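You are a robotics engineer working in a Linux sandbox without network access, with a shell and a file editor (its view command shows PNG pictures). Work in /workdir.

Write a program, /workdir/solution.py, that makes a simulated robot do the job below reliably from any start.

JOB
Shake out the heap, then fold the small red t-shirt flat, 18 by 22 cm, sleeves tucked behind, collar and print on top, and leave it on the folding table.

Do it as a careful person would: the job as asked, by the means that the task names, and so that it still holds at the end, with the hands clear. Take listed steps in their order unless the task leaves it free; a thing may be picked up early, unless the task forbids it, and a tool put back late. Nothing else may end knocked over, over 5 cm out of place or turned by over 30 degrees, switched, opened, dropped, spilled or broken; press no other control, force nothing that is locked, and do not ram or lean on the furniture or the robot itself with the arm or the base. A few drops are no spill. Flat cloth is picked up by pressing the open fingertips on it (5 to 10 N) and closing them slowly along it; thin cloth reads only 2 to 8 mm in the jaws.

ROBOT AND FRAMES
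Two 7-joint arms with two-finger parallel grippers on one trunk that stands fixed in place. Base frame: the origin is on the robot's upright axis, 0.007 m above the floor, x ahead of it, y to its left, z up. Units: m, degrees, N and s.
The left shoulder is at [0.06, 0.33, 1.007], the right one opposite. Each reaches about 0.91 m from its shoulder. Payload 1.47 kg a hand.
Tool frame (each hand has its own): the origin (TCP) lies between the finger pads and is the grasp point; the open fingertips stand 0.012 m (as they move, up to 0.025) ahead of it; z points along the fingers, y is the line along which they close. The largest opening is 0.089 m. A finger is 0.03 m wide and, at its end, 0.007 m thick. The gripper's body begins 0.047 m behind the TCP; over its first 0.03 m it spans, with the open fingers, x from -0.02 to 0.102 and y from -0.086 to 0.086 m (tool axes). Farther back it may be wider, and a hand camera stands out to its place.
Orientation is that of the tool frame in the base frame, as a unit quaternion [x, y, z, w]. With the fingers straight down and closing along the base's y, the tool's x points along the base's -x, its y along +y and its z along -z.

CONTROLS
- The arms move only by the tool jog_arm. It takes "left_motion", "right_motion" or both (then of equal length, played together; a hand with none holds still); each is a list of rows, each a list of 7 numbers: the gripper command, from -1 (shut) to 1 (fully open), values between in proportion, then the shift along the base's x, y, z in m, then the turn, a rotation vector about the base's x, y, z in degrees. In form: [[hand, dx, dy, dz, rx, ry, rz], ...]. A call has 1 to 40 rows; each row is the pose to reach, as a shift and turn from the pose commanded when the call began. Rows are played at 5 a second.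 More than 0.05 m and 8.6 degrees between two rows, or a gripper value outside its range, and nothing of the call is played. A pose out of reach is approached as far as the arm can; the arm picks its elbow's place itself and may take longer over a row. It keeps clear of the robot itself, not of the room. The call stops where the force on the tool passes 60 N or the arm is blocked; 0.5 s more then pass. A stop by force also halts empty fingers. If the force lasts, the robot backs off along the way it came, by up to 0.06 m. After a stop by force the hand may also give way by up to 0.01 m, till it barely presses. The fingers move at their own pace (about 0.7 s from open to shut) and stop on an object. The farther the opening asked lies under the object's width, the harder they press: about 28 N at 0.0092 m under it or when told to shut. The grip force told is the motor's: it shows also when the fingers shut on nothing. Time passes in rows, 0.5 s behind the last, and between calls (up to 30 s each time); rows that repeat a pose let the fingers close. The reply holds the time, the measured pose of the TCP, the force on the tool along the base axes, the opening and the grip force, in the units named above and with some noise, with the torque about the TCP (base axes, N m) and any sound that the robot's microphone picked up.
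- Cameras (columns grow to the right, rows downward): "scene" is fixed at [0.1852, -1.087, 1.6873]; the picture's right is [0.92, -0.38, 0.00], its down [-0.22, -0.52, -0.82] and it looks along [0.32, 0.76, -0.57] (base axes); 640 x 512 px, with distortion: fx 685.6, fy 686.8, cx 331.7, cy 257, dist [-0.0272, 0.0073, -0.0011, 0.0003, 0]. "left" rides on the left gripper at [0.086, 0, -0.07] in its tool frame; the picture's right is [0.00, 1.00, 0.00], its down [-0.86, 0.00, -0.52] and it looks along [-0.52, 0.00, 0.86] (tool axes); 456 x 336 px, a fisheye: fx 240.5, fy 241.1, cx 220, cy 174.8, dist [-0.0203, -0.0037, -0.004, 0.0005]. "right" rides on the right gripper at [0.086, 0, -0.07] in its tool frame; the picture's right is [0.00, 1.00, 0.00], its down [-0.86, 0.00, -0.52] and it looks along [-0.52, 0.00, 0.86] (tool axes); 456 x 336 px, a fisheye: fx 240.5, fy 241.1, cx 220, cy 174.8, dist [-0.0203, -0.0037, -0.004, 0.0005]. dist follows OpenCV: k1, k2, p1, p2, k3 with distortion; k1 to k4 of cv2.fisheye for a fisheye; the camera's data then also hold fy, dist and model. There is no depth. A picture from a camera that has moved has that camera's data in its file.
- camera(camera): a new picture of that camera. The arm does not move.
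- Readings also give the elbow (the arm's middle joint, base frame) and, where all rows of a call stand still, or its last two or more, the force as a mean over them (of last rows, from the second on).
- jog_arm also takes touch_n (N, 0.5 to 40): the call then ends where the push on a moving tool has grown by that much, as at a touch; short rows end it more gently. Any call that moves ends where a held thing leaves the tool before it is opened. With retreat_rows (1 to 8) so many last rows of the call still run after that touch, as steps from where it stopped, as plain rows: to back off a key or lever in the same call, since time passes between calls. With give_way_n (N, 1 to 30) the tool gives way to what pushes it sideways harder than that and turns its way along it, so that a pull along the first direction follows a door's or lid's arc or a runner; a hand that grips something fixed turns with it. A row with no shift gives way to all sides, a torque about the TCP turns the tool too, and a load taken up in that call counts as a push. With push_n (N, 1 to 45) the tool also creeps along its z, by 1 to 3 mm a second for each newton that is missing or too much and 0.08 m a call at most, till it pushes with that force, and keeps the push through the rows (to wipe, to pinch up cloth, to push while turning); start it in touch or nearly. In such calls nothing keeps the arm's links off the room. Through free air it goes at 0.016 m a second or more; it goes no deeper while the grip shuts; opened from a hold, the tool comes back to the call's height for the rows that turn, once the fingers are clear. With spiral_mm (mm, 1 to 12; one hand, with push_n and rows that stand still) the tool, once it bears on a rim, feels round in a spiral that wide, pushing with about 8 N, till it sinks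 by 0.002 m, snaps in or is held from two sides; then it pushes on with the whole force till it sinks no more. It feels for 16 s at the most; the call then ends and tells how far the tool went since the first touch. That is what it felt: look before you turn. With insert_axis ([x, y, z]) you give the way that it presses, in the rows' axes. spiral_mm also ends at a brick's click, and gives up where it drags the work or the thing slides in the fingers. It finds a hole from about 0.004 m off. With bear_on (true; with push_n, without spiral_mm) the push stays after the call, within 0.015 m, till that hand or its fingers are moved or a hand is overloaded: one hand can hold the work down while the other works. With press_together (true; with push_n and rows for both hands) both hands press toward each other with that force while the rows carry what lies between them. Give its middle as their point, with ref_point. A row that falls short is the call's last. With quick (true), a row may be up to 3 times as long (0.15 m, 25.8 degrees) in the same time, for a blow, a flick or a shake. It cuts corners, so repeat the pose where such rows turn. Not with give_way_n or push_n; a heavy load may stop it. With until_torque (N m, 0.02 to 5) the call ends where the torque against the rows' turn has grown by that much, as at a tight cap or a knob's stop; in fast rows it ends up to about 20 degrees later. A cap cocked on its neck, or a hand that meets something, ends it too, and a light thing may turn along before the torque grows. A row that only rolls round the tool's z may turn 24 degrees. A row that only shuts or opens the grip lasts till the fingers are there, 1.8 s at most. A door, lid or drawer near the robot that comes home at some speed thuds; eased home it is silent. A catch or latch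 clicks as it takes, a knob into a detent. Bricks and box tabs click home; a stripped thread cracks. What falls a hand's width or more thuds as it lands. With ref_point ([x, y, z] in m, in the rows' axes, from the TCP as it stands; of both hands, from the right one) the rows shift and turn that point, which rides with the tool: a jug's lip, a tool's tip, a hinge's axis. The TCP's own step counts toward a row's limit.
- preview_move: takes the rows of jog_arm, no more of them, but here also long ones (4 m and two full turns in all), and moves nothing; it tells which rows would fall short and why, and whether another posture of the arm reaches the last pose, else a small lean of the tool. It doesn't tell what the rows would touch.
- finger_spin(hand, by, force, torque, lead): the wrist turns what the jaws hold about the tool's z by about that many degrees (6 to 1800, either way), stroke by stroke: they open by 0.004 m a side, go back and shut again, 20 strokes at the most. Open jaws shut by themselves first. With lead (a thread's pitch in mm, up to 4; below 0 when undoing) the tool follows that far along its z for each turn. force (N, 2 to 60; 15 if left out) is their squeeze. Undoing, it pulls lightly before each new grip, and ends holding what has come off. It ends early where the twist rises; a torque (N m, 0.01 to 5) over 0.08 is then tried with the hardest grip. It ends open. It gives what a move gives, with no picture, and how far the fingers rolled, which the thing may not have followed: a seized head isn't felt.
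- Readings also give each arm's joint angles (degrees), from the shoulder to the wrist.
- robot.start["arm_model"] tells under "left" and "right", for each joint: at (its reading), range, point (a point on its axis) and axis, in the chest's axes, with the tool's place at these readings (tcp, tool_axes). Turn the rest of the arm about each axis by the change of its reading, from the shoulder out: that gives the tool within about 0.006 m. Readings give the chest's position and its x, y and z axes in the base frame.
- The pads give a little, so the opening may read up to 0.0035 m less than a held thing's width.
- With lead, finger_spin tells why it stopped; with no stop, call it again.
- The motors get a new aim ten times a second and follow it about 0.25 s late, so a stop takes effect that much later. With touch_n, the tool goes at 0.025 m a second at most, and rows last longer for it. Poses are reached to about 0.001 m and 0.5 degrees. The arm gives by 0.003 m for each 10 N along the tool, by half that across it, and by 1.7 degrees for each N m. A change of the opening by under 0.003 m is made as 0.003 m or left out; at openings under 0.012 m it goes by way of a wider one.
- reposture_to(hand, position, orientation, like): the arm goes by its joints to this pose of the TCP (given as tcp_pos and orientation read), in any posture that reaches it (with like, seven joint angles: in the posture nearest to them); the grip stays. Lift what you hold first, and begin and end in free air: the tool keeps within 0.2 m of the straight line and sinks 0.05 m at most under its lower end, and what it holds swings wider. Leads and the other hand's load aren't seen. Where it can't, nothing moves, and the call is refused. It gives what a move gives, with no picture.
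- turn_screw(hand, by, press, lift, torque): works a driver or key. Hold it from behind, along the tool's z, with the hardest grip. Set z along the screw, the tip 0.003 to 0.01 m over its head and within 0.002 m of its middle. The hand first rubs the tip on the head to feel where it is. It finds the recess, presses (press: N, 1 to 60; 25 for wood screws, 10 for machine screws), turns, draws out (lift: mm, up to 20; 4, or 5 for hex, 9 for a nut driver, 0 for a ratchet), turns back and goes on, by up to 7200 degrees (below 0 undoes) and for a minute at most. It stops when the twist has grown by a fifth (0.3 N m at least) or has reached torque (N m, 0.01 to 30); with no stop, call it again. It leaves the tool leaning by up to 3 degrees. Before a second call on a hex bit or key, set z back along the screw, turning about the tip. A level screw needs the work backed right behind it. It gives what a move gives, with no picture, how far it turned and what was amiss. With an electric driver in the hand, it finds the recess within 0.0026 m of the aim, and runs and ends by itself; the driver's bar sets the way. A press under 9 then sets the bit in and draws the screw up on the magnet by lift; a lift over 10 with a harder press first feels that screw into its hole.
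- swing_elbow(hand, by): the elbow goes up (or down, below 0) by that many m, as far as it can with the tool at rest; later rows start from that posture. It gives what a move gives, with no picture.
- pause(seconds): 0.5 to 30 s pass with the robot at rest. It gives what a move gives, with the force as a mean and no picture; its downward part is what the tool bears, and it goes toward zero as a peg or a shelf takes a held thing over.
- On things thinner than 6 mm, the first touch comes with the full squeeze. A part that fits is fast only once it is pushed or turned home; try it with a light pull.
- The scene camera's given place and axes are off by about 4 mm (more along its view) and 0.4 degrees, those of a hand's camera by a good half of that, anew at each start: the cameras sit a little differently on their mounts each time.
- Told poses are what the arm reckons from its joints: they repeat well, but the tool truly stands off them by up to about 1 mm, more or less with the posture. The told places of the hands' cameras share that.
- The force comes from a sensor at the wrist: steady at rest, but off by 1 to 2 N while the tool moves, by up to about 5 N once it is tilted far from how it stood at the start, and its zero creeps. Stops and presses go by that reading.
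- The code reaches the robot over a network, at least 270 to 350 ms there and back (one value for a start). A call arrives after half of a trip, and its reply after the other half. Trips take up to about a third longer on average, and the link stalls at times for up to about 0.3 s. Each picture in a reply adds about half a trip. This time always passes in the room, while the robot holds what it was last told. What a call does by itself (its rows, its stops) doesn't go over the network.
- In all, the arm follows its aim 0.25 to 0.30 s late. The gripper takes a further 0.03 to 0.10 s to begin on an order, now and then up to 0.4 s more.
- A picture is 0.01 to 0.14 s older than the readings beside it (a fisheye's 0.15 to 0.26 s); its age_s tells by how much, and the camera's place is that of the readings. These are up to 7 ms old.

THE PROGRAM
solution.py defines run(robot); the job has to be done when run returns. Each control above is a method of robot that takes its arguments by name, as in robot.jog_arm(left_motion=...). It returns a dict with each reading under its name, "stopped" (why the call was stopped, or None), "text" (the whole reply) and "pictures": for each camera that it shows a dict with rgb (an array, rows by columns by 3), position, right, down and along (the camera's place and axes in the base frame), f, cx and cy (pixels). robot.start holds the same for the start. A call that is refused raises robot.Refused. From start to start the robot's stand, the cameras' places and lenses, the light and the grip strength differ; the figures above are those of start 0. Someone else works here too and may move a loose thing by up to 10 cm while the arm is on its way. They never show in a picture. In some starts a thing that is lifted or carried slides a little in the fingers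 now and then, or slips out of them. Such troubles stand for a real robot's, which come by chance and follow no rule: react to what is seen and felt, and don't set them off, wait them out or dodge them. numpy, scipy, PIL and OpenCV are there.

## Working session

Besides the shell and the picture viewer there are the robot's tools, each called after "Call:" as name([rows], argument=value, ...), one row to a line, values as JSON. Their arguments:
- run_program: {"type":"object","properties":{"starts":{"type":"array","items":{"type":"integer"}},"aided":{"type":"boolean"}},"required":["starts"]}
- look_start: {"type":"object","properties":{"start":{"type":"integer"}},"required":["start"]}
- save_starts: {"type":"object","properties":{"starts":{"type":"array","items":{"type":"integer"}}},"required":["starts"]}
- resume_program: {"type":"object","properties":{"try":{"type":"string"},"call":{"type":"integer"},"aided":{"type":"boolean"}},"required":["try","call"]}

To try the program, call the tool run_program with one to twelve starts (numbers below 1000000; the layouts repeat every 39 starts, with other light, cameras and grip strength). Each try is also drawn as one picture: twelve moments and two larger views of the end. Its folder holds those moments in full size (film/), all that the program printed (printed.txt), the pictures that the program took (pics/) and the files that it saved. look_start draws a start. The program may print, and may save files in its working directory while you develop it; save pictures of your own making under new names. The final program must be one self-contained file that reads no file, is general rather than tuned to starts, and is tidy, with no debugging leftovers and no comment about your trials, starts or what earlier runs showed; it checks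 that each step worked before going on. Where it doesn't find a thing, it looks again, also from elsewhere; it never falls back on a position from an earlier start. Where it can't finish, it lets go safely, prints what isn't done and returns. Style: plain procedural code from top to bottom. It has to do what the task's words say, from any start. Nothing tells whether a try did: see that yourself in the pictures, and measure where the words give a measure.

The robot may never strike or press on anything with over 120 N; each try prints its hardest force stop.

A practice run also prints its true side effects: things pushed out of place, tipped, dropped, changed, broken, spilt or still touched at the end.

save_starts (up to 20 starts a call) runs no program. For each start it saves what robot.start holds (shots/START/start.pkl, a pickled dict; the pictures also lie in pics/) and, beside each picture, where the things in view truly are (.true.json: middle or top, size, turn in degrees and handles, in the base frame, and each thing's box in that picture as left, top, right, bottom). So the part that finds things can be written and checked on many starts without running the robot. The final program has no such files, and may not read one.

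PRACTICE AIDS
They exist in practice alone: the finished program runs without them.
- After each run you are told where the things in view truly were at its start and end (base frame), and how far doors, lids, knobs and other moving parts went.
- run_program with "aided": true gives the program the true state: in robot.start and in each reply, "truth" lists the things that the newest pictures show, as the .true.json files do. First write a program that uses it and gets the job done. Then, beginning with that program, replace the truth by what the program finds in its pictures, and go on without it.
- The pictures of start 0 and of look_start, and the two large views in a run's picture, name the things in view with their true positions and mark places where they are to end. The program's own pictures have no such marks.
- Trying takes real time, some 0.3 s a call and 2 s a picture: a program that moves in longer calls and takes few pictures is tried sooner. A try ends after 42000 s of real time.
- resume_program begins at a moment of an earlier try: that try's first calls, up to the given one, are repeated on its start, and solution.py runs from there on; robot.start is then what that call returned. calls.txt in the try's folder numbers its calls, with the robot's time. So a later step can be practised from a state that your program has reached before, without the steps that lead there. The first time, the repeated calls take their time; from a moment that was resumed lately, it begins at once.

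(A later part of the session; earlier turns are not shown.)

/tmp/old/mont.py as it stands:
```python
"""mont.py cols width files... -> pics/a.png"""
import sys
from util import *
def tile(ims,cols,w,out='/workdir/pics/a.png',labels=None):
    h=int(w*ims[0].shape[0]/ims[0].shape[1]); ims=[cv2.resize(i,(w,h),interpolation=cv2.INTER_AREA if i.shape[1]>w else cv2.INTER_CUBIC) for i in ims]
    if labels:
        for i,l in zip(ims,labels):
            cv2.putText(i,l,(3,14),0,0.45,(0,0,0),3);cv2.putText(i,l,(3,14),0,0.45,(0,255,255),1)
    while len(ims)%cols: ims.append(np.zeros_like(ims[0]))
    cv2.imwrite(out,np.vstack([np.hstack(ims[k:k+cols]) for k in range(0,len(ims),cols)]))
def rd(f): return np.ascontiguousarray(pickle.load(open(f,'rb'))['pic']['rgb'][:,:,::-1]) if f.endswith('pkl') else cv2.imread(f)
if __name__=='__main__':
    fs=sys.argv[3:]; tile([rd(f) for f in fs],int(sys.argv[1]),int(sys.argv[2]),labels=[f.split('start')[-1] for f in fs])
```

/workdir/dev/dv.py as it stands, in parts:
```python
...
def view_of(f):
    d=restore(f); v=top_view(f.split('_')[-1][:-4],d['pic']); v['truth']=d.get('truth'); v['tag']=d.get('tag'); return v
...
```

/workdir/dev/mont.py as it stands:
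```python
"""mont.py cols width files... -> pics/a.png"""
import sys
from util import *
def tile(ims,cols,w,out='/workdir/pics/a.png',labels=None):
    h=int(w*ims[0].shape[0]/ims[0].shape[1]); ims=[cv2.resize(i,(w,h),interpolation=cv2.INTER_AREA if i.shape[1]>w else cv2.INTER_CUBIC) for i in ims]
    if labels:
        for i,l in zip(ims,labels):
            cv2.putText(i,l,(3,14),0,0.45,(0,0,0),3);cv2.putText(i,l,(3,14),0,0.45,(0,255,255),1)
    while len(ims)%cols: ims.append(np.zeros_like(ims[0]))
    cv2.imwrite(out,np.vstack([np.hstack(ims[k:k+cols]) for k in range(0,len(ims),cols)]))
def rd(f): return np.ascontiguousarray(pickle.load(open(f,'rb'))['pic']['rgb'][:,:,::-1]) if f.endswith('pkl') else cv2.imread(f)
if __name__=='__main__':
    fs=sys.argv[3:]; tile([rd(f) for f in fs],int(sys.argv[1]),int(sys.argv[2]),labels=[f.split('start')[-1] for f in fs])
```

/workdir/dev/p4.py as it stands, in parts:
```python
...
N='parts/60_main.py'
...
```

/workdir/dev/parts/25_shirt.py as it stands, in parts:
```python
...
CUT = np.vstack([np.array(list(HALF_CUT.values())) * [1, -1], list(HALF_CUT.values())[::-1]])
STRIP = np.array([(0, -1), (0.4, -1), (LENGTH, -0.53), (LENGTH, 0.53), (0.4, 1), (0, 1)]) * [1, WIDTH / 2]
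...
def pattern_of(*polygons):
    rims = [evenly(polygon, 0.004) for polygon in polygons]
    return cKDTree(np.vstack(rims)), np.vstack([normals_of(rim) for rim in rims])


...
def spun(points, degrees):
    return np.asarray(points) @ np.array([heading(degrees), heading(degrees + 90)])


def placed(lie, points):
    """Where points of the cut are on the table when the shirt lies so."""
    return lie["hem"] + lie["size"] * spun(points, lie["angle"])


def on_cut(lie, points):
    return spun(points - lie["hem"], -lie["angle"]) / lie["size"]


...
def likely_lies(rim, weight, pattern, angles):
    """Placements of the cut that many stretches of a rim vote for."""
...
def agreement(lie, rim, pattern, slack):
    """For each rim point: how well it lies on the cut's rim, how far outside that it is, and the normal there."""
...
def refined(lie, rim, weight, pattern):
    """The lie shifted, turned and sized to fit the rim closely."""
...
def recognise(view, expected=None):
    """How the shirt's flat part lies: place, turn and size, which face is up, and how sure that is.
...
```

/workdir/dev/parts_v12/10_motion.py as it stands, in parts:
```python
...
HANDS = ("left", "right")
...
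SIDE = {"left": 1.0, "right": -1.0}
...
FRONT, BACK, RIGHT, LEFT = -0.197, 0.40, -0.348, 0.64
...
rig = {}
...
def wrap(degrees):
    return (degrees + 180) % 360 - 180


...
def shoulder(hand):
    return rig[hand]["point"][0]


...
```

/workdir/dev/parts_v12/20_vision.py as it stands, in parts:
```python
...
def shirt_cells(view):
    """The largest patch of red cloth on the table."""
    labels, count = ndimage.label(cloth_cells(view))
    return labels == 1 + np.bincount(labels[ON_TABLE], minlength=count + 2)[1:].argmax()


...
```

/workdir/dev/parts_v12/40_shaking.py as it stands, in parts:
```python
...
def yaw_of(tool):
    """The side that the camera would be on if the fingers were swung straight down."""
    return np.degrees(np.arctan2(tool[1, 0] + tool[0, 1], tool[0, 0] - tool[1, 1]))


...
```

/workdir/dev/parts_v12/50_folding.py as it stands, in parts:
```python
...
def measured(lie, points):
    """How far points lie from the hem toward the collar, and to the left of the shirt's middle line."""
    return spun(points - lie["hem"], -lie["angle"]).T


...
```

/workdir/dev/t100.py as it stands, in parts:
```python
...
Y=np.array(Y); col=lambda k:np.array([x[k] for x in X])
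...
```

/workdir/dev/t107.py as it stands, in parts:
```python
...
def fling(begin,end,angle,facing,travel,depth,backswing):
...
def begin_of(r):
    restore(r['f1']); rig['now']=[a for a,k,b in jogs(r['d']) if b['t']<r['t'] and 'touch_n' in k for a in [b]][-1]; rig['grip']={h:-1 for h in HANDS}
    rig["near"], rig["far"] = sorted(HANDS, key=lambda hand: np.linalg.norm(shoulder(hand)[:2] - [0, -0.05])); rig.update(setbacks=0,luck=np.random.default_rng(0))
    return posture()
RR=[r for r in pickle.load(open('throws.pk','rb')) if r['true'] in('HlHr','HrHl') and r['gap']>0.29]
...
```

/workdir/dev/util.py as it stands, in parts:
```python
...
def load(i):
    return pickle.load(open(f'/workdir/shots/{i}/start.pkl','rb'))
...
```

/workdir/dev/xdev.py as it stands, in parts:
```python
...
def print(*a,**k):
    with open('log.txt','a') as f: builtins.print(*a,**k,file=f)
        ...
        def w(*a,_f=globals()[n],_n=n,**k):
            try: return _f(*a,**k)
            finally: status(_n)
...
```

```bash
cd /workdir/dev; python3 brief.py ../runs/031_start* | cut -c1-900
```

```text
185 687s |.23 |.23 1s |.43 ?? |.43 ??* |.79 1s |.49 ?? !<lost hold of the cloth (right room [-0.07, 0.18, 0> |.5 ?? |.56 HlCl* |.89 HlHr |.83 TUGs1 |.86 TUGs- |.88 -HlTl |.83 HlTr |.53 HlTl* |.65 ?rTr |.64 1s |.34 ?? |.67 |.67 PASS HlHrs |.45 |.8 HrSl short landing 0.006 |.39 ??* |.76 ?rCl |.59 CAP
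197 679s |.2 |.2 1s STOPPED stopped in row 4 (right hand): the held thing left t !<was stopped trying to shake the shirt None> |.17 1s |.3 1s |.33 1s |.41 ?? |.4 ??* |.54 ClHl |.62 ?rCl* |.47 1s |.42 ??s |.32 |.32 1s |.4 ?? STOPPED stopped in row 5 (right hand): the held thing left t !<was stopped trying to shake the shirt (right reach> |.36 ?? |.31 |.32 1s |.4 ?? |.82 TlHl* |.81 TUGs- |.83 |.83 SlTr |.62 PASS HlHrs |.49 |.49 |.85 CAP
198 780s |.22 |.22 1s |.36 ??s |.55 |.56 TlHl |.81 HrHl* |.87 HlHrs !<nw make way for the other hand (left room [0.036, > |.87 HlHrs |.88 HlHrs |.81 HlHrs |.81 TUGs- |.89 TUGs1 |.9 Fl |.69 Fl |.51 Fl |.45 . . SW |.45 S.010 |.24 |.25 rect 0.201 0.208 0.775 64.920 0.006 0.012 Not the fold is off size, 20 by 21 cm !<the fold is off size, 20 by 21 cm (right reach [-0> |.25 1s |.36 ?? |.36 ??* |.56 Hl?r |.77 TUGs- |.78 HlHrs |.78 TUGs1 |.79 HlHr |.79 CAP
200 725s |.19 |.19 1s |.33 ?? |.68 |.69 HrCr |.69 HrHl |.88 HlHrs |.89 Fl |.65 Fl |.53 Fl |.5 Fl |.45 Fl |.41 . . SW |.42 S.010 |.24 |.25 rect 0.194 0.212 0.797 72.320 0.012 0.001 Not the fold is lopsided !<the fold is lopsided (arms [-0.104, 0.0, 0.34])> |.25 1s |.36 ?? short landing 0.008 |.34 |.35 1s |.25 1s |.39 ?? short landing 0.008 |.35 |.36 1s |.42 ?? |.46 ??* short landing 0.007 |.32 1s |.31 ?? |.64 CAP
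202 695s |.19 |.19 1s |.33 1s |.37 ?? |.47 ??* |.83 -HlTl |.77 Hl?r* |.63 TUGs- |.65 TUGs1 |.65 ?lTr |.56 HlTl* |.6 ?lNr |.48 HlHr* |.73 TUGs1 |.72 TUGs- |.77 HlHr |.77 TUGs- |.78 TUGs1 |.78 Hl?r |.78 TUGs1 |.79 TUGs- |.8 HlCl |.57 HlSl* |.71 CAP
205 752s |.18 |.18 1s |.35 ?? |.52 ??* |.43 1s |.35 ?? |.41 ??* |.88 HlHr |.86 TUGs1 |.87 TUGs- |.89 Fl |.65 Fl |.47 Fl |.35 !<the shirt lost its shape (left room [0.145, -0.008> |.35 1s |.32 ?? |.4 ??* |.76 HrTr |.86 TUGh1 |.9 TUGs1 |.89 HlHrs |.91 Fl |.72 Fl |.48 Fl |.44 . . SW |.44 S.010 |.25 |.26 CAP
206 731s |.22 |.22 1s |.36 ?? |.59 |.61 ?rTr |.93 |.93 --HrHl |.82 HlHrs |.93 Fr |.71 Fr |.51 Fr |.44 . . SW |.44 S.010 |.22 |.23 rect 0.176 0.207 0.829 65.040 0.010 0.004 done None !<again (left reach [-0.05, 0.105, 0.073])> |.23 1s |.34 ?? short landing 0.008 |.28 |.3 1s |.33 ?? |.66 HlTl* |.81 |.81 ?lHr STOPPED stopped in row 3 (right hand): the held thing left t !<lost hold of the cloth (right reach [-0.112, -0.22> |.43 ?? |.44 |.45 1s |.39 ??s |.45 |.46 ?rTr |.87 CAP
211 737s |.22 |.22 1s |.38 --?? short landing 0.000 |.35 |.35 1s |.41 ?? |.81 |.83 HrCr |.92 HlHr |.93 Fl |.69 Fl |.5 Fl |.43 Fl |.4 . . SW |.41 Fl |.4 S.010 |.22 |.23 rect 0.159 0.213 0.853 71.920 0.006 0.009 Not the fold is off size, 16 by 21 cm !<the fold is off size, 16 by 21 cm (arms [-0.119, -> |.23 1s |.37 -?? |.46 |.48 -CrHr |.72 ?l?l |.74 SlHl |.8 HrHl |.81 -ClHl !<lost hold of the cloth (arms [-0.155, -0.159, 0.13> |.2 1s |.43 CAP
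215 668s |.2 |.2 1s |.37 ??s |.43 ??* |.74 PASS HlHrs |.51 |.91 -HlTl |.72 ---?lTr |.51 ??* |.44 ?rSr short landing 0.002 |.25 |.26 1s |.4 ?? |.57 HrSl* |.58 ?rTr |.65 ?rTl* |.39 1s |.41 ?? |.59 TrTl* |.71 1s |.43 1s |.42 CAP
218 804s |.23 |.23 1s |.34 ?? |.71 |.73 HlHr |.89 TUGs- |.91 Fl |.67 Fl |.52 Fl |.47 Fl |.45 . . SW |.46 S.010 |.24 |.26 rect 0.183 0.217 0.843 72.320 0.011 0.009 done None !<again (right reach [-0.253, -0.302, 0.296])> |.26 1s |.43 -?? |.48 |.49 -ClHl |.68 TUGh- |.69 TUGs- |.71 |.71 ?r?l |.62 Sl?l |.76 Hr?l |.72 HlHrs |.83 TUGs- |.87 TUGs1 |.9 Fl |.67 Fl |.53 Fl |.47 . . SW |.46 S.010 |.26 |.27 CAP
224 798s |.23 |.23 1s |.43 ?? |.34 |.36 1s |.32 1s |.38 ?? |.6 HlTl* |.87 Hl?r |.78 TUGs1 |.83 TUGs- |.87 -HlTl |.82 HlHr* |.76 TUGs1 |.79 TUGs- |.86 Fr |.68 Fr |.51 . . . . . . Fr !<lost hold of the cloth (right reach [-0.192, -0.16> |.51 . . . . . . Fr |.47 . . . . SW |.47 |.47 . . . . . . . . . . !<could not bring the shirt's shoulders within reach> |.47 |.47 . . . . . . . . . SW |.49 . . Fl |.47 S.010 |.26 |.26 |.25 |.25 rect 0.200 0.208 0.848 64.400 0.018 0.022 Not the fold is lopsided !<the fold is lopsided (arms [-0.075, 0.423, 0.219])> |.25 |.25 1s |.38 1s |.38 ?? |.55 ?lTl* |.5 CAP
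241 675s |.19 |.19 1s |.31 1s |.4 ?? |.36 |.37 1s |.44 ?? short landing 0.007 |.31 |.31 1s |.39 ?? |.73 TlTr* |.72 PASS HlHrs |.49 |.91 HrTl |.64 HrNr* |.66 1s |.44 ?? |.4 ??* |.75 -?lAl |.61 ?lTr* |.51 ?lTl |.67 -?lNr* |.44 CAP
```

```bash
cd /workdir/dev; cat t98.py; echo ------; cat t100.py; echo ------; cat t101.py; echo -----; cat tops.py; python3 t100.py | tail -50
```

```text
"""sleeve folds: what was done and where the crease came"""
from tops import *
def stand(n):
    n%=39
    return 'C' if n in(7,20,29) else 'D' if n in(2,11,17) else 'B' if n in(3,5,6,10,13,16,18,22,23,24,27,31,32,33,36) else 'A'
R=[]
for d in sorted(sum([glob.glob(f'../runs/{p}_start*') for p in sys.argv[1:]],[])):
    n=int(d.split('start')[-1]); L=open(d+'/log.txt').read().split('\n')
    try: J=jogs(d)
    except Exception: continue
    for i,l in enumerate(L):
        if not(l.strip().startswith('carry') and l.endswith('True') and l.count(':(')==1 and 'None None' not in l): continue
        b=[x.split() for x in L[:i] if x.startswith('==')][-1]; a=[x.split() for x in L[i:] if x.startswith('==')]
        if not a: continue
        a=a[0]; m=re.search(r'hem:(\[.*?\]) angle:(\S+) size:([\d.]+)',[x for x in L[:i] if 'tracked' in x][-1]); lie=dict(hem=np.array(eval(m[1])),angle=float(m[2]),size=float(m[3]))
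        h=l.split('{')[1].split(':')[0]
        f0,f1=[glob.glob(f'{d}/{x[1]}_*')[0] for x in(b,a)]
        v0=view_of(f0); t0=rig['now']['t']; r0=outline(shirt_cells(v0)); v1=view_of(f1); t1=rig['now']['t']; r1=outline(shirt_cells(v1))
        K=[k for k,(_,kw,e) in enumerate(J) if t0<e['t']<t1 and 'push_n' in kw]
        if not K or J[K[-1]][2][h+'_gripper_width']<0.001: continue
        k=K[-1]
        def st(b): return to_table(b[h+'_tcp_pos']),rig['axes'].T@Rotation.from_quat(b[h+'_orientation']).as_matrix(),b[h+'_gripper_width']*1000
        def path(k): return to_table(J[k][0][h+'_tcp_pos'])+np.array(J[k][1][h+'_motion'])[:,1:4]@rig['axes']
        R.append(dict(d=d,n=n,stand=stand(n),h=h,lie=lie,f0=f0,f1=f1,r0=r0,r1=r1,T0=v0['truth'],T1=v1['truth'],s0=st(J[k][2]),s1=st(J[k+1][2]),path=path(k+1),out=path(k+2)))
pickle.dump(R,open('folds.pk','wb')); print(len(R))
------
from dv import *
R=pickle.load(open('folds.pk','rb')); X=[];Y=[];N=[]
for r in R:
    lie=r['lie']; p0,M0,w0=r['s0']; p1,M1,w1=r['s1']
    ahead=max(0.0, 0.0225*np.linalg.norm(M0[:2,2])+0.015*M0[2,2]); c=p0[:2]+ahead*unit(M0[:2,2])
    al,as_=measured(lie,c)
    if al<0.2 or r['T0']['lies_open']<0.58: continue
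    side=np.sign(as_); out=heading(lie['angle']+90*side); up=heading(lie['angle'])
    n0,n1=r['T0']['neck'][:2],r['T1']['neck'][:2]
    A=(r['r1']-n1)@up; S=(r['r1']-n1)@out
    cr=np.mean([S[abs(A+x)<0.008].max() for x in(0.04,0.08,0.12)])
    trav=-((p1+0.02*M1[:,2])-(p0+0.02*M0[:,2]))[:2]@out
    o=r['out']; stroke=-(o[min(3,len(o)-1)]-p1)[:2]@out
    X.append(dict(pin=(c-n0)@out,tr=trav,l0=M0[:2,2]@out,l1=M1[:2,2]@out,ask=abs(M0[:2,1]@up),w=w0/10,first=float(r['T0']['lies_open']>0.8),stroke=stroke,al=al,tilt=1+M0[2,2],cam=M0[:2,0]@out,B=float(r['h']=='left'),side=side,toward=heading(0)@heading(0)*0+(side*SIDE[r['h']]),nk=(n1-n0)@out,neckoff=side*measured(lie,n0)[1]))
    Y.append(cr); N.append(f"{r['d'][9:11]}.{r['n']}{r['stand']}")
Y=np.array(Y); col=lambda k:np.array([x[k] for x in X])
def fit(keys,y=Y,show=True):
    A=np.column_stack([np.ones(len(Y))]+[col(k) for k in keys]); b=np.linalg.lstsq(A,y,rcond=None)[0]; e=y-A@b; H=np.diag(A@np.linalg.pinv(A)); loo=np.sqrt(np.mean((e/(1-H))**2))
    if show: print(f'loo {1000*loo:.1f}',f'{b[0]:.4f}',*[f'{k} {v:.4f}' for k,v in zip(keys,b[1:])])
    return loo,e
if __name__=='__main__':
    print(len(Y),'first: mean',Y[col('first')>0].mean().round(3),Y[col('first')>0].std().round(3),'second',Y[col('first')==0].mean().round(3),Y[col('first')==0].std().round(3))
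    for f in(1,0): print('neck off lie',f,col('neckoff')[col('first')==f].mean().round(4),col('neckoff')[col('first')==f].std().round(4),'nk',col('nk')[col('first')==f].mean().round(4))
    keys=['pin','tr']; fit(keys)
    for _ in range(6):
        k=min((k for k in X[0] if k not in keys+['nk','neckoff']),key=lambda k:fit(keys+[k],show=False)[0]); keys.append(k); fit(keys)
------
from dv import *
R=pickle.load(open('folds.pk','rb')); X=[];Y=[];rows=[];ims=[];lab=[]
for r in R:
    lie=r['lie']; p0,M0,w0=r['s0']; p1,M1,w1=r['s1']
    ahead=max(0.0, 0.0225*np.linalg.norm(M0[:2,2])+0.015*M0[2,2]); c=p0[:2]+ahead*unit(M0[:2,2])
    al,as_=measured(lie,c)
    if al>0.2: continue
    side=np.sign(as_); out=heading(lie['angle']+90*side); up=heading(lie['angle'])
    def edge(rim,x,s):
        A,S=measured(lie,rim); m=abs(A-x)<0.015
        return (s*side*S[m]).max()*s if m.any() else np.nan
    trav=-((p1+0.02*M1[:,2])-(p0+0.02*M0[:,2]))[:2]@out
    top=edge(r['r0'],0.3,1); xs=(0.05,0.1,0.16,0.22)
    e1=[edge(r['r1'],x,1) for x in xs]; o0,o1=edge(r['r0'],0.07,-1),edge(r['r1'],0.07,-1)
    X.append(dict(pin=side*as_,tr=trav,l0=M0[:2,2]@out,l1=M1[:2,2]@out,ask=abs(M0[:2,1]@up),w=w0/10,al=al,tilt=1+M0[2,2],cam=M0[:2,0]@out,B=float(r['h']=='left'),side=side,toward=side*SIDE[r['h']],top=top,other=o0)); Y.append(np.mean(e1[:2]))
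    rows.append((r['stand'],side,f"{r['d'][9:11]}.{r['n']:<3d} {r['stand']} {r['h'][0]} s{side:+.0f} al{1000*al:3.0f} pin{1000*side*as_:3.0f} tr{1000*trav:3.0f} mid{1000*(side*as_-trav/2):3.0f} ask{X[-1]['ask']:.1f} l1{X[-1]['l1']:4.1f} w{w0:.1f} top{1000*top:3.0f} | "+' '.join(f'{1000*c:3.0f}' for c in e1)+f' | oth {1000*o0:4.0f}>{1000*(o1-o0):3.0f}'))
if len(sys.argv)>1:
    for x in sorted(rows): print(x[-1])
Y=np.array(Y); ok=np.isfinite(Y); Y=Y[ok]; col=lambda k:np.array([x[k] for x in X])[ok]
def fit(keys,y=Y,show=True):
    A=np.column_stack([np.ones(len(Y))]+[col(k) for k in keys]); b=np.linalg.lstsq(A,y,rcond=None)[0]; e=y-A@b; H=np.diag(A@np.linalg.pinv(A)); loo=np.sqrt(np.mean((e/(1-H))**2))
    if show: print(f'loo {1000*loo:.1f}',f'{b[0]:.4f}',*[f'{k} {v:.4f}' for k,v in zip(keys,b[1:])])
    return loo,e
keys=['pin','tr']; fit(keys)
for _ in range(4):
    k=min((k for k in X[0] if k not in keys),key=lambda k:fit(keys+[k],show=False)[0]); keys.append(k); fit(keys)
-----
"""tops.py cols width run... : top views of runs with the pinch places"""
from dv import *
def jogs(d):
    out=[]
    with open(d+'/jogs.pk','rb') as f:
        try:
            while 1: out.append(pickle.load(f))
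        except EOFError: return out
if __name__=='__main__':
  ims=[];lab=[]
  for r in sys.argv[3:]:
    d=r if '/' in r else '../runs/'+r; J=jogs(d); fs=sorted(glob.glob(d+'/s*_top_*')); T=[pickle.load(open(f,'rb'))['r']['t'] for f in fs]+[1e9]
    for k,f in enumerate(fs):
        if k and T[k]-T[k-1]<7: continue
        v=view_of(f); im=draw(v,None); nxt=[t for t in T if t>T[k]+7][0]
        for a,kw,b in J:
            if 'push_n' in kw and T[k]<b['t']<nxt:
                for h in HANDS:
                    if h+'_motion' in kw:
                        p=to_table(b[h+'_tcp_pos']); y=(rig['axes'].T@Rotation.from_quat(b[h+'_orientation']).as_matrix())[:,1]*0.02
                        cv2.line(im,px(p-y),px(p+y),(0,200,0),2); cv2.putText(im,f"{h[0]}{b[h+'_gripper_width']*1000:.1f}",px(p+[0.025,0.02,0]),0,0.45,(255,0,0),1)
        ims.append(crop(im)); lab.append(r.split('start')[-1]+f.split('/')[-1][:4]+f" {T[k]:.0f}s")
  tile(ims,int(sys.argv[1]),int(sys.argv[2]),labels=lab)
83 first: mean 0.068 0.017 second 0.097 0.018
neck off lie 1 0.0034 0.0067 nk 0.0015
neck off lie 0 -0.0196 0.0193 nk 0.003
loo 13.1 0.0177 pin 0.9622 tr -0.6058
loo 11.7 0.0187 pin 0.9419 tr -0.5640 ask -0.0180
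loo 11.0 0.0215 pin 0.8435 tr -0.4833 ask -0.0187 side 0.0048
loo 10.8 0.0235 pin 0.7957 tr -0.4548 ask -0.0139 side 0.0051 toward 0.0032
loo 10.8 0.0539 pin 0.7872 tr -0.4679 ask -0.0141 side 0.0050 toward 0.0033 al -0.0794
loo 10.8 0.0485 pin 0.8045 tr -0.4691 ask -0.0068 side 0.0053 toward 0.0025 al -0.0723 l0 -0.0152
loo 10.8 0.0490 pin 0.7751 tr -0.4499 ask -0.0067 side 0.0053 toward 0.0037 al -0.0702 l0 -0.0231 cam 0.0100
```

```bash
cd /workdir/dev; cat > t108.py <<'E'
from t100 import *
for f in(1,0):
    m=col('first')==f
    print(f,m.sum(),*[f"{k} {col(k)[m].mean():.3f}±{col(k)[m].std():.3f}" for k in('pin','tr','ask','stroke')],'Y',Y[m].mean().round(3))
o=np.argsort(col('pin'))
for i in o:
    x=X[i]
    if x['first']: print(N[i].ljust(9),f"pin{1000*x['pin']:4.0f} tr{1000*x['tr']:4.0f} ask{x['ask']:.1f} mid{1000*(x['pin']-x['tr']/2):4.0f} Y{1000*Y[i]:4.0f} noff{1000*x['neckoff']:4.0f} al{1000*x['al']:4.0f} side{x['side']:+.0f}")
E
python3 t108.py
```

```text
1 40 pin 0.189±0.025 tr 0.213±0.032 ask 0.430±0.335 stroke 0.040±0.001 Y 0.068
0 43 pin 0.211±0.032 tr 0.210±0.051 ask 0.214±0.333 stroke 0.040±0.001 Y 0.097
29.95D    pin 143 tr 135 ask0.0 mid  76 Y  67 noff   5 al 319 side-1
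31.224C   pin 149 tr 166 ask0.0 mid  66 Y  59 noff   8 al 339 side+1
28.35A    pin 155 tr 152 ask0.0 mid  79 Y  82 noff  10 al 245 side+1
28.44B    pin 159 tr 162 ask0.9 mid  78 Y  45 noff  19 al 338 side-1
30.127B   pin 161 tr 188 ask0.7 mid  67 Y  57 noff   7 al 306 side-1
29.89D    pin 165 tr 187 ask0.0 mid  71 Y  63 noff   9 al 355 side+1
28.36B    pin 168 tr 162 ask0.5 mid  88 Y 104 noff  -1 al 331 side+1
31.205B   pin 169 tr 186 ask0.0 mid  76 Y  65 noff  -3 al 352 side+1
31.198B   pin 169 tr 203 ask0.3 mid  68 Y  40 noff   9 al 345 side-1
29.55B    pin 171 tr 178 ask0.3 mid  82 Y  60 noff   2 al 324 side-1
30.125A   pin 171 tr 209 ask0.3 mid  67 Y  66 noff   3 al 338 side+1
28.42B    pin 172 tr 173 ask0.0 mid  86 Y  66 noff   5 al 335 side-1
28.33B    pin 173 tr 198 ask0.7 mid  74 Y  51 noff  13 al 315 side-1
30.128D   pin 177 tr 220 ask0.0 mid  67 Y  64 noff   9 al 352 side+1
28.33B    pin 178 tr 210 ask0.3 mid  73 Y  72 noff  11 al 261 side+1
29.53A    pin 182 tr 195 ask0.7 mid  84 Y 100 noff  -2 al 333 side+1
30.132A   pin 183 tr 229 ask0.7 mid  68 Y  48 noff   3 al 320 side-1
28.35A    pin 184 tr 200 ask0.7 mid  83 Y  54 noff  -1 al 328 side-1
31.200B   pin 184 tr 217 ask0.9 mid  75 Y  38 noff   5 al 340 side-1
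31.218B   pin 187 tr 207 ask0.3 mid  83 Y  57 noff  -8 al 352 side-1
31.211B   pin 188 tr 224 ask0.3 mid  76 Y  53 noff   2 al 351 side-1
29.48A    pin 189 tr 226 ask0.5 mid  77 Y  64 noff   7 al 333 side-1
28.34A    pin 190 tr 202 ask0.5 mid  89 Y  89 noff  -3 al 334 side+1
31.205B   pin 191 tr 237 ask0.9 mid  73 Y  59 noff  13 al 319 side-1
28.37A    pin 191 tr 206 ask0.7 mid  88 Y  82 noff  -9 al 345 side-1
30.122B   pin 191 tr 227 ask0.7 mid  78 Y  60 noff   7 al 332 side-1
29.43A    pin 196 tr 221 ask0.0 mid  85 Y  71 noff   1 al 315 side-1
30.122B   pin 196 tr 236 ask0.9 mid  78 Y  67 noff  11 al 337 side-1
31.218B   pin 199 tr 226 ask0.5 mid  86 Y  59 noff  -5 al 352 side-1
30.151A   pin 199 tr 232 ask0.0 mid  83 Y  86 noff  -3 al 342 side-1
30.148B   pin 203 tr 236 ask0.0 mid  85 Y  70 noff  -2 al 344 side-1
29.45B    pin 207 tr 233 ask0.3 mid  91 Y  73 noff   1 al 315 side-1
30.151A   pin 211 tr 251 ask0.9 mid  85 Y  71 noff   6 al 301 side+1
30.141B   pin 216 tr 253 ask0.0 mid  89 Y  93 noff   5 al 333 side+1
28.44B    pin 221 tr 228 ask1.0 mid 107 Y  49 noff   5 al 335 side-1
30.117A   pin 228 tr 271 ask0.7 mid  93 Y  65 noff   7 al 295 side+1
28.36B    pin 232 tr 263 ask0.3 mid 100 Y  79 noff  10 al 317 side-1
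31.206D   pin 234 tr 260 ask1.0 mid 105 Y  68 noff  -7 al 310 side+1
28.34A    pin 237 tr 248 ask0.5 mid 113 Y  96 noff  -6 al 309 side+1
28.37A    pin 248 tr 246 ask0.7 mid 125 Y 109 noff -10 al 312 side+1
```

```bash
cd /workdir/dev; cat > t109.py <<'E'
from t107 import *
print(sorted({r['n'] for r in RR}))
for n in map(int,sys.argv[1:]):
    b=begin_of([r for r in RR if r['n']==n][0]); s=SIDE[rig['far']]; print(n,shoulder('left').round(2),shoulder('right').round(2),[round(wrap(yaw_of(b[h]['tool']))) for h in HANDS])
    for f in (65,70,75,80,85,90):
        facing=s*f; angle=wrap(facing+180); res=[]
        for t in(0.24,0.2,0.16):
            got=None; why={}
            for x in np.arange(0.14,-0.03,-0.02):
                ys=[];w=[]
                for y in (np.arange(0.08,0.2,0.02) if s>0 else np.arange(-0.32,-0.19,0.02)):
                    if fling(b,np.array([x,y]),angle,facing,t,0.42,0.22): ys.append(y)
                    else: w.append(rig['why'][0][0]+(rig['why'][1][:2] if len(rig['why'])==3 else ''))
                if ys: got=(x,ys); break
                why=w
            res.append(f"t{t}: -" if not got else f"t{t}: x{got[0]:.2f} y{got[1][0]:.2f}..{got[1][-1]:.2f} over{100*(FRONT-got[0]-spun(CUT,angle)[:,0].min()):.0f} {','.join(sorted(set(why)))}")
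        print('  ',f'{angle:4.0f}',' | '.join(res))
E
time python3 t109.py 198 224 206 151
```

```text
[34, 35, 36, 37, 38, 42, 43, 44, 50, 55, 85, 95, 117, 122, 125, 127, 128, 132, 137, 151, 185, 197, 198, 200, 202, 205, 206, 211, 215, 218, 224, 241]
198 [-0.35  0.25  0.16] [-0.87 -0.16  0.16] [16, 70]
    115 t0.24: x0.02 y-0.32..-0.20 over14 lro | t0.2: x0.02 y-0.32..-0.32 over14 lro | t0.16: x0.00 y-0.32..-0.24 over16 lro
    110 t0.24: x0.02 y-0.32..-0.20 over12 lro | t0.2: x0.00 y-0.32..-0.20 over14 lro | t0.16: x0.00 y-0.32..-0.30 over14 lro
    105 t0.24: x0.00 y-0.32..-0.20 over12 lro | t0.2: x0.00 y-0.32..-0.20 over12 lro | t0.16: x0.00 y-0.32..-0.32 over12 lro
    100 t0.24: x0.00 y-0.32..-0.20 over10 lro | t0.2: x0.00 y-0.32..-0.20 over10 lro | t0.16: x0.00 y-0.32..-0.32 over10 lro
     95 t0.24: x0.00 y-0.32..-0.20 over8 lro | t0.2: x0.00 y-0.32..-0.20 over8 lro | t0.16: x0.00 y-0.32..-0.28 over8 lro
     90 t0.24: x0.00 y-0.32..-0.20 over5 lro | t0.2: x0.00 y-0.32..-0.20 over5 lro | t0.16: x0.00 y-0.32..-0.20 over5 lro
224 [-0.82  0.37  0.16] [-0.36 -0.1   0.16] [-96, -30]
   -115 t0.24: x0.02 y0.14..0.18 over14 rro | t0.2: x0.00 y0.10..0.18 over16 rro | t0.16: x0.04 y0.18..0.18 over12 rro
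   -110 t0.24: x0.02 y0.12..0.16 over12 rro | t0.2: x0.00 y0.10..0.16 over14 rro | t0.16: x0.02 y0.16..0.16 over12 rro
   -105 t0.24: x0.00 y0.14..0.14 over12 rro | t0.2: x0.00 y0.12..0.14 over12 rro | t0.16: x0.00 y0.12..0.14 over12 rro
   -100 t0.24: - | t0.2: - | t0.16: x-0.02 y0.12..0.12 over12 a,rro
    -95 t0.24: - | t0.2: - | t0.16: -
    -90 t0.24: - | t0.2: - | t0.16: -
206 [-0.88  0.03  0.16] [-0.38 -0.4   0.16] [-71, -38]
   -115 t0.24: x0.02 y0.08..0.18 over14 rro | t0.2: x0.04 y0.18..0.18 over12 lre,rro | t0.16: x0.02 y0.14..0.18 over14 lre,rro
   -110 t0.24: x0.04 y0.18..0.18 over10 rro | t0.2: x0.04 y0.16..0.18 over10 rro | t0.16: x0.02 y0.12..0.18 over12 lre,rro
   -105 t0.24: x0.04 y0.16..0.18 over8 rro | t0.2: x0.04 y0.16..0.18 over8 rro | t0.16: x0.04 y0.18..0.18 over8 rro
   -100 t0.24: x0.02 y0.08..0.18 over8 rro | t0.2: x0.04 y0.18..0.18 over6 rro | t0.16: x0.04 y0.16..0.18 over6 rro
    -95 t0.24: x0.02 y0.08..0.16 over6 rro | t0.2: x0.02 y0.08..0.16 over6 rro | t0.16: x0.02 y0.08..0.16 over6 rre,rro
    -90 t0.24: x0.02 y0.14..0.14 over3 rro | t0.2: x0.02 y0.10..0.10 over3 rro | t0.16: x0.00 y0.08..0.14 over5 rro
151 [-0.57  0.44  0.14] [-0.58 -0.22  0.14] [-18, -3]
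   -115 t0.24: x0.06 y0.18..0.18 over10 rre,rro | t0.2: x0.04 y0.12..0.16 over12 rre,rro | t0.16: x0.02 y0.08..0.12 over14 rre,rro
   -110 t0.24: x0.06 y0.16..0.16 over8 rre,rro | t0.2: x0.04 y0.14..0.14 over10 rre,rro | t0.16: x0.02 y0.08..0.10 over12 rre
   -105 t0.24: x0.02 y0.10..0.14 over10 a,rro | t0.2: x0.04 y0.12..0.12 over8 rre,rro | t0.16: x0.02 y0.08..0.10 over10 rre
   -100 t0.24: x-0.02 y0.12..0.12 over12 a,rro | t0.2: x-0.02 y0.08..0.12 over12 a,rro | t0.16: x-0.02 y0.08..0.12 over12 a,rre
    -95 t0.24: - | t0.2: - | t0.16: -
    -90 t0.24: - | t0.2: - | t0.16: -
real	0m34.520s
user	0m34.639s
sys	0m0.036s
```

```bash
cd /workdir/dev; cat sub.py; cat dv.py; cat mk.py; cat wt.sh; sed -n 1,200p parts/20_vision.py | sed -n '/^def morph/,$p'
```

```text
def sub(f,a,b):
    s=open(f).read(); assert s.count(a)==1,(f,a,s.count(a)); open(f,'w').write(s.replace(a,b))
def cut(f,a,b,new):
    s=open(f).read(); i=s.index(a); j=s.index(b,i+1) if b else len(s); open(f,'w').write(s[:i]+new+s[j:])
M,V,R,H,S,F=['parts/'+n+'.py' for n in('10_motion','20_vision','25_shirt','30_handling','40_shaking','50_folding')]
"""dev helpers that load the solution's parts"""
import sys,re
from util import *
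import util
from mont import tile
for f in sorted(glob.glob('/workdir/dev/parts/*.py')): exec(compile(open(f).read(),f,'exec'))
def log(*a): pass
def restore(f):
    d=pickle.load(open(f,'rb'))
    st=d.get('start') or load(int(re.search(r'_start(\d+)',f).group(1))%39)
    rig.update(start=st,now=d['r'],grip={h:1 for h in HANDS}); set_frame(np.degrees(np.arctan2(d['R'][1,0],d['R'][0,0])),d['o'])
    return d
def view_of(f):
    d=restore(f); v=top_view(f.split('_')[-1][:-4],d['pic']); v['truth']=d.get('truth'); v['tag']=d.get('tag'); return v
def px(p): return int(round((MAP_Y[-1]-p[1])/CELL)),int(round((MAP_X[-1]-p[0])/CELL))
def draw(v,mask=None,truth=True):
    im=np.clip(np.exp(v['tone'])*215,0,255)[...,::-1]; im=255*(im/255)**0.8; im[~v['seen']]*=0.5
    im=np.ascontiguousarray(im[::-1,::-1].astype(np.uint8))
    if mask is not None: cv2.drawContours(im,cv2.findContours(np.ascontiguousarray(mask[::-1,::-1]).astype(np.uint8),0,1)[0],-1,(0,255,0),1)
    if truth and v.get('truth'):
        for k,p in enumerate([*v['truth']['own_corners'],v['truth']['neck']]): cv2.circle(im,px(p),4,[(255,255,0),(255,255,0),(0,255,255),(0,255,255),(255,0,255)][k],-1 if p[2]>0.004 else 1)
    return im
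def crop(im): return im[40:335,170:540]
if __name__=='__main__':
    ims=[];fs=sys.argv[3:]
    for f in fs:
        v=view_of(f); ims.append(crop(draw(v,shirt_cells(v))))
    tile(ims,int(sys.argv[1]),int(sys.argv[2]),labels=[f.split('start')[-1][:-4] for f in fs])
import sys
from util import *
D={}
for i in range(39):
    R,o=true_frame(i); D[i]=(np.degrees(np.arctan2(R[1,0],R[0,0])).item(),o.tolist(),load(i)['left_tcp_pos'])
src=''.join(open(f).read() for f in sorted(glob.glob('parts/[1-8]*.py')))
open('/workdir/solution.py','w').write(src+open('xdev.py').read()+open('xexp.py').read()+f"\nDEV={D!r}\n"+open(sys.argv[1]).read())
#!/bin/bash
rm -rf /tmp/fake/w_start*; export OMP_NUM_THREADS=1 OPENBLAS_NUM_THREADS=1
echo "$@" | xargs -n1 -P2 timeout 280 python3 world.py
python3 brief.py /tmp/fake/w_start*
def morph(mask, operation, radius):
    return cv2.morphologyEx(mask.astype(np.uint8), operation, disc(radius)) > 0


def cloth_cells(view):
    """Red cloth in a top view, with the print on it filled in."""
    tone, seen = view["tone"], view["seen"]
    red, yellow = tone[..., 0] - tone[..., 1], tone[..., 1] - tone[..., 2]
    strong = seen & ON_TABLE & (red > 0.45)
    if strong.sum() < 100:
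        return np.zeros_like(seen)
    cloth = seen & (red > 0.42 * np.median(red[strong])) & (ON_TABLE | (red > yellow + 0.2))
    cloth |= seen & (yellow > 0.6) & (MAP[..., 0] > FRONT + 0.012) & morph(cloth, cv2.MORPH_DILATE, 0.02)
    return ndimage.binary_fill_holes(morph(morph(cloth, cv2.MORPH_CLOSE, 0.004), cv2.MORPH_OPEN, 0.004))


def shirt_cells(view):
    """The largest patch of red cloth on the table."""
    labels, count = ndimage.label(cloth_cells(view))
    return labels == 1 + np.bincount(labels[ON_TABLE], minlength=count + 2)[1:].argmax()


def outline(mask):
    """The mask's rim in table coordinates, anticlockwise, a point every 4 mm."""
    rim = max(cv2.findContours(mask.astype(np.uint8), cv2.RETR_EXTERNAL, cv2.CHAIN_APPROX_NONE)[0], key=len)[:, 0]
    rim = ndimage.gaussian_filter1d(MAP[rim[:, 1], rim[:, 0]], 1.0, axis=0, mode="wrap")
    return evenly(rim, 0.004)


def evenly(polygon, step):
    closed = np.vstack([polygon, polygon[:1]])
    length = np.concatenate([[0], np.cumsum(np.linalg.norm(np.diff(closed, axis=0), axis=1))])
    stations = np.arange(0, length[-1], step)
    return np.column_stack([np.interp(stations, length, values) for values in closed.T])


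def corners_of(mask):
    """Convex corners of a mask: (point, inward direction, turn in degrees)."""
    rim = outline(mask)
    behind, ahead = unit(rim - np.roll(rim, 7, 0)), unit(np.roll(rim, -7, 0) - rim)
    bend = wrap(bearing(ahead.T) - bearing(behind.T))
    peaks = np.flatnonzero((bend == ndimage.maximum_filter1d(bend, 13, mode="wrap")) & (bend > 25))
    return [(rim[i], unit(ahead[i] - behind[i]), bend[i]) for i in peaks]


def cell_of(points):
    index = np.round((np.asarray(points) - MAP[0, 0]) / CELL).astype(int)
    return np.clip(index[..., 0], 0, len(MAP_X) - 1), np.clip(index[..., 1], 0, len(MAP_Y) - 1)


def local_shift(earlier, view, point):
    """How far the cloth round a point lies off its place in an earlier view, and the share that still differs."""
    mask, now = earlier["shirt"], cloth_cells(view)
    distance = np.linalg.norm(MAP - point, axis=-1)
    near = view["seen"] & earlier["seen"] & (distance < 0.06)
    if near.sum() < 500:
        return np.zeros(2), 0.0
    weight = np.exp(-(distance[near] / 0.035) ** 2)
    shifts = np.array(list(itertools.product(np.arange(-0.024, 0.025, CELL), repeat=2)))
    wrong = (mask[cell_of(MAP[near] - shifts[:, None])] != now[near]) @ weight / weight.sum()
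    best = np.argmin(wrong + np.linalg.norm(shifts, axis=1))
    return shifts[best], wrong[best]


def tip_shift(view, point):
    """The way from a point to the corner of cloth that was dragged off it, and 1 if there is none, else 0."""
    labels, inside = ndimage.label(cloth_cells(view))[0], morph(view["seen"], cv2.MORPH_ERODE, 0.012)
    tips = [(1000 * np.linalg.norm(corner - point) - bend, corner + 0.011 * inward - point)
            for label in np.flatnonzero(np.bincount(labels[ON_TABLE]) > 150)[1:]
            for corner, inward, bend in corners_of(labels == label)
            if inside[cell_of(corner)] and np.linalg.norm(corner - point) < 0.08]
    return (min(tips, key=lambda tip: tip[0])[1], 0) if tips else (np.zeros(2), 1)


def area_of(mask):
    return mask.sum() * CELL ** 2
```

```bash
cd /workdir/dev; cp -r parts parts_v13; cat > t110.py <<'E'
from dv import *
R=pickle.load(open('folds.pk','rb'))
def track2(rim,expected,shape,slack=0.008):
    pattern=pattern_of(shape); weight=np.ones(len(rim))
    guesses=[expected]+likely_lies(rim,weight,pattern,expected["angle"]+np.arange(-30,31,5))
    lies=[refined(lie,rim,weight,pattern) for lie in guesses]
    scores=[agreement(lie,rim,pattern,slack)[0].mean()-min(np.linalg.norm(placed(lie,STRIP)-placed(expected,STRIP),axis=1).mean(),0.06)*1.5 for lie in lies]
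    return {**lies[np.argmax(scores)],'size':1.0},max(scores),lies[np.argmax(scores)]['size']
chains=[]
for r in R:
    if chains and chains[-1][-1]['d']==r['d'] and r['T0']['lies_open']<0.8 and r['T0']['lies_open']<=chains[-1][-1]['T0']['lies_open']+0.02 and abs(wrap(r['lie']['angle']-chains[-1][-1]['lie']['angle']))<25: chains[-1].append(r)
    elif r['T0']['lies_open']>=0.8: chains.append([r])
if __name__=='__main__':
  for c in chains:
    v=view_of(c[0]['f0']); v['shirt']=shirt_cells(v); lie={**recognise(v,c[0]['lie']),'size':1.0}; a0=lie['angle']; o=f"{c[0]['d'][9:11]}.{c[0]['n']}{c[0]['stand']}".ljust(8)+f" n{1000*measured(lie,c[0]['T0']['neck'][:2])[1]:3.0f}"
    for k,r in enumerate(c):
        new,sc,size=track2(r['r1'],lie,on_cut(lie,r['r0']))
        P0,P1=[np.array([*T['own_corners'],T['neck']])[:,:2] for T in(r['T0'],r['T1'])]
        e=np.sort(np.linalg.norm(on_cut(new,P1)-on_cut(lie,P0),axis=1))
        old=wrap(c[k+1]['lie']['angle']-a0) if k+1<len(c) else np.nan
        o+=f" | {sc:.2f} s{size:.2f} a{wrap(new['angle']-a0):3.0f}/{old:3.0f} mv{1000*np.linalg.norm(placed(new,[.21,0])-placed(lie,[.21,0])):3.0f} n{1000*measured(new,P1[-1])[1]:3.0f} e{1000*e[1]:2.0f},{1000*e[2]:2.0f}"; lie=new
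        if k==2: break
    print(o)
E
python3 t110.py
```

```text
28.33B   n 11 | 0.68 s1.00 a -1/ -1 mv  2 n 13 e 2, 2 | 0.67 s1.01 a -1/  1 mv  1 n 13 e 2, 2 | 0.80 s1.00 a  1/ -1 mv  4 n 11 e 3, 4
28.33B   n-13 | 0.66 s1.00 a  0/  7 mv  2 n-16 e 2, 3 | 0.69 s0.98 a -1/ 10 mv  8 n -8 e10,13 | 0.75 s1.01 a -1/nan mv  3 n -9 e 4, 6
28.34A   n -4 | 0.70 s1.00 a  1/  1 mv  2 n -0 e 3, 5 | 0.59 s1.00 a -1/  4 mv  4 n -0 e 1,14 | 0.76 s1.00 a -1/nan mv  1 n  0 e 1, 1
28.34A   n -5 | 0.72 s1.00 a -0/ -1 mv  0 n -3 e 1, 3 | 0.65 s1.00 a -2/  1 mv  6 n -6 e 3, 3 | 0.80 s1.01 a -2/  2 mv  4 n -4 e 1, 3
28.35A   n  2 | 0.62 s1.00 a  1/  1 mv  5 n  3 e 3, 5 | 0.67 s0.99 a  1/  9 mv  3 n  8 e 5, 5 | 0.78 s1.00 a  1/nan mv  1 n  7 e 1, 1
28.35A   n  2 | 0.70 s0.99 a -0/  0 mv  3 n  6 e 4, 7 | 0.59 s1.00 a  0/  2 mv  2 n -8 e10,14 | 0.84 s1.01 a -1/nan mv  3 n -6 e 2, 2
28.36B   n -3 | 0.70 s1.00 a  0/nan mv  1 n -1 e 1, 1
28.36B   n  1 | 0.63 s1.00 a -1/  3 mv  3 n -5 e 5, 8 | 0.75 s1.00 a -3/nan mv  6 n -3 e 1, 2
28.37A   n  0 | 0.72 s1.00 a -0/  4 mv  0 n  1 e 0, 0 | 0.65 s1.00 a -1/  4 mv  3 n  1 e 2, 3 | 0.70 s1.01 a -3/nan mv  7 n  3 e 2, 6
28.37A   n  7 | 0.63 s1.01 a  1/  3 mv  7 n 14 e 3,10 | 0.67 s0.99 a  2/  1 mv  3 n 17 e 6,17 | 0.84 s1.00 a  0/nan mv  3 n 18 e 3, 3
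28.42B   n -2 | 0.67 s1.00 a -1/  2 mv  2 n -7 e 3, 5 | 0.68 s0.99 a -0/  1 mv  6 n -1 e 6,11 | 0.80 s1.01 a -1/  2 mv  3 n  1 e 3, 4
28.44B   n -9 | 0.65 s1.00 a  0/  4 mv  1 n-10 e 1, 1 | 0.69 s0.99 a -1/  2 mv  4 n -6 e 4,19 | 0.85 s1.00 a -1/ -1 mv  2 n -5 e 1, 2
28.44B   n-15 | 0.66 s1.00 a  0/  5 mv  1 n-14 e 1, 2 | 0.65 s0.98 a -4/  3 mv 13 n-13 e 4, 6 | 0.80 s1.01 a -3/ -3 mv  3 n-13 e 1, 2
29.43A   n  3 | 0.66 s1.01 a -1/  0 mv  5 n  1 e 3, 4 | 0.71 s1.00 a -1/  1 mv  2 n  2 e 2, 9 | 0.88 s1.01 a -1/ -4 mv  4 n  3 e 2, 3
29.45B   n 10 | 0.65 s0.99 a -0/  7 mv  1 n  3 e 2, 8 | 0.76 s0.99 a  0/  4 mv  3 n  4 e 4, 4 | 0.82 s1.01 a  0/  1 mv  6 n  4 e 4, 5
29.48A   n -9 | 0.64 s1.01 a -0/  2 mv  9 n -5 e 5, 8 | 0.67 s0.99 a  0/ -0 mv  3 n  0 e 6,16 | 0.80 s1.01 a -0/nan mv  4 n  0 e 4, 5
29.53A   n -2 | 0.66 s1.00 a -1/ -2 mv  3 n-19 e 3,18 | 0.59 s1.00 a  2/ -3 mv  8 n-28 e10,10 | 0.84 s1.00 a  1/ -2 mv  3 n-27 e 2, 2
29.55B   n  7 | 0.68 s1.00 a  0/  5 mv  3 n  3 e 1, 5 | 0.61 s1.00 a -3/  2 mv 10 n 15 e 9,13 | 0.85 s1.00 a -4/  3 mv  1 n 17 e 2, 2
29.89D   n  6 | 0.72 s1.00 a  1/ -2 mv  4 n  5 e 2, 3 | 0.61 s1.01 a -1/ -1 mv  3 n -2 e 7,13 | 0.77 s1.00 a -3/nan mv  5 n  3 e 2, 3
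29.95D   n-13 | 0.68 s1.00 a  0/  2 mv  2 n-15 e 1, 4 | 0.66 s1.00 a  1/ -2 mv  6 n -9 e 7,13 | 0.80 s1.00 a  1/nan mv  0 n-13 e 2, 3
30.117A  n  1 | 0.65 s0.99 a  1/ -1 mv  1 n  3 e 3, 6 | 0.62 s1.01 a  1/ -3 mv  3 n-10 e13,21 | 0.76 s1.01 a  3/nan mv  5 n-13 e 5, 5
30.122B  n -5 | 0.67 s1.00 a -0/  3 mv  1 n -5 e 0, 2 | 0.51 s0.99 a  0/  2 mv  3 n -1 e 8,46 | 0.87 s1.00 a  0/ -1 mv  2 n -0 e 2, 2
30.122B  n -7 | 0.66 s1.00 a -0/  3 mv  0 n -9 e 0, 3 | 0.56 s0.99 a -1/  3 mv  9 n -5 e 9,36 | 0.86 s1.01 a -1/ -5 mv  2 n -4 e 1, 2
30.125A  n -1 | 0.65 s1.00 a  0/ -3 mv  2 n  3 e 2, 4 | 0.59 s1.00 a -1/ -1 mv  4 n -0 e 3, 4 | 0.81 s1.00 a -1/  7 mv  2 n -1 e 2, 2
30.127B  n -9 | 0.66 s1.01 a  0/  1 mv  4 n -3 e 5, 7 | 0.65 s1.00 a  0/ -1 mv  0 n -1 e 1, 3 | 0.76 s0.99 a  1/nan mv  2 n -2 e 6, 6
30.128D  n  9 | 0.63 s1.00 a -1/ -2 mv  4 n 13 e 4, 4 | 0.62 s1.01 a -2/ -0 mv  4 n 11 e 4, 6 | 0.79 s1.00 a -3/nan mv  2 n 12 e 1, 2
30.132A  n -3 | 0.63 s1.00 a  0/  1 mv  1 n  2 e 2, 8 | 0.58 s0.99 a  2/ -2 mv  2 n  0 e 6,25 | 0.74 s1.01 a  1/nan mv  4 n  1 e 2, 4
30.141B  n  6 | 0.65 s1.01 a -1/  2 mv  6 n  2 e 8, 8 | 0.64 s1.01 a -1/  2 mv  3 n -3 e 9,10 | 0.81 s1.01 a -3/nan mv  6 n -2 e 2, 5
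30.148B  n -0 | 0.65 s1.01 a -0/  0 mv  5 n  2 e 4, 4 | 0.75 s1.00 a  0/ -8 mv  2 n  3 e 1, 2 | 0.71 s1.01 a  2/nan mv  5 n  1 e 3, 3
30.151A  n  3 | 0.67 s1.00 a  0/  1 mv  2 n -0 e 2, 3 | 0.62 s1.00 a  1/ -0 mv  1 n  5 e 5,20 | 0.86 s1.00 a  1/nan mv  1 n  5 e 1, 1
30.151A  n  5 | 0.69 s1.00 a  0/ -2 mv  1 n  5 e 1, 2 | 0.63 s0.99 a  0/ -2 mv  7 n  0 e 9,17 | 0.88 s1.01 a -0/  0 mv  3 n  1 e 3, 3
31.198B  n -5 | 0.62 s1.01 a -1/  6 mv  8 n -6 e 4, 4 | 0.64 s0.99 a  0/  7 mv  4 n -2 e 5, 5 | 0.81 s1.01 a  0/nan mv  2 n -0 e 2, 3
31.200B  n -4 | 0.62 s1.00 a  1/ 10 mv  3 n -7 e 2, 3 | 0.67 s0.98 a -2/  7 mv 13 n -0 e 9,11 | 0.86 s1.00 a -3/  6 mv  1 n  0 e 1, 1
31.205B  n  5 | 0.59 s1.00 a  6/ 13 mv 27 n 10 e 2, 5 | 0.57 s0.99 a  8/nan mv  3 n 14 e 8, 9
31.205B  n  3 | 0.64 s0.98 a -0/ -4 mv  7 n 11 e 6,10 | 0.62 s1.00 a -1/ -7 mv  1 n  8 e 3, 6 | 0.84 s1.00 a -2/nan mv  2 n 10 e 2, 3
31.206D  n -8 | 0.62 s1.00 a -0/ -5 mv  0 n -4 e 2, 5 | 0.62 s0.99 a  0/ -8 mv  2 n -6 e 3,36 | 0.79 s1.00 a  0/nan mv  1 n -6 e 2, 3
31.211B  n -3 | 0.64 s1.00 a -1/  4 mv  4 n -6 e 3, 5 | 0.56 s0.98 a  0/  4 mv 12 n -0 e 9,11 | 0.77 s1.00 a  1/  6 mv  1 n -2 e 1, 2
31.218B  n  5 | 0.63 s1.00 a -1/  5 mv  6 n  5 e 2, 3 | 0.57 s0.99 a -3/ -2 mv 10 n 19 e11,17 | 0.77 s1.01 a -5/  3 mv  5 n 19 e 2, 2
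31.218B  n  3 | 0.63 s1.01 a -1/  5 mv  7 n  5 e 2, 5 | 0.58 s0.99 a -4/ -1 mv  9 n 20 e13,17 | 0.79 s1.00 a -5/nan mv  4 n 22 e 3, 3
31.224C  n 16 | 0.67 s0.99 a -1/ -4 mv  7 n 19 e 6, 6 | 0.60 s1.00 a -1/ -7 mv  2 n 11 e 4, 8 | 0.83 s1.00 a -1/nan mv  1 n 12 e 1, 2
```

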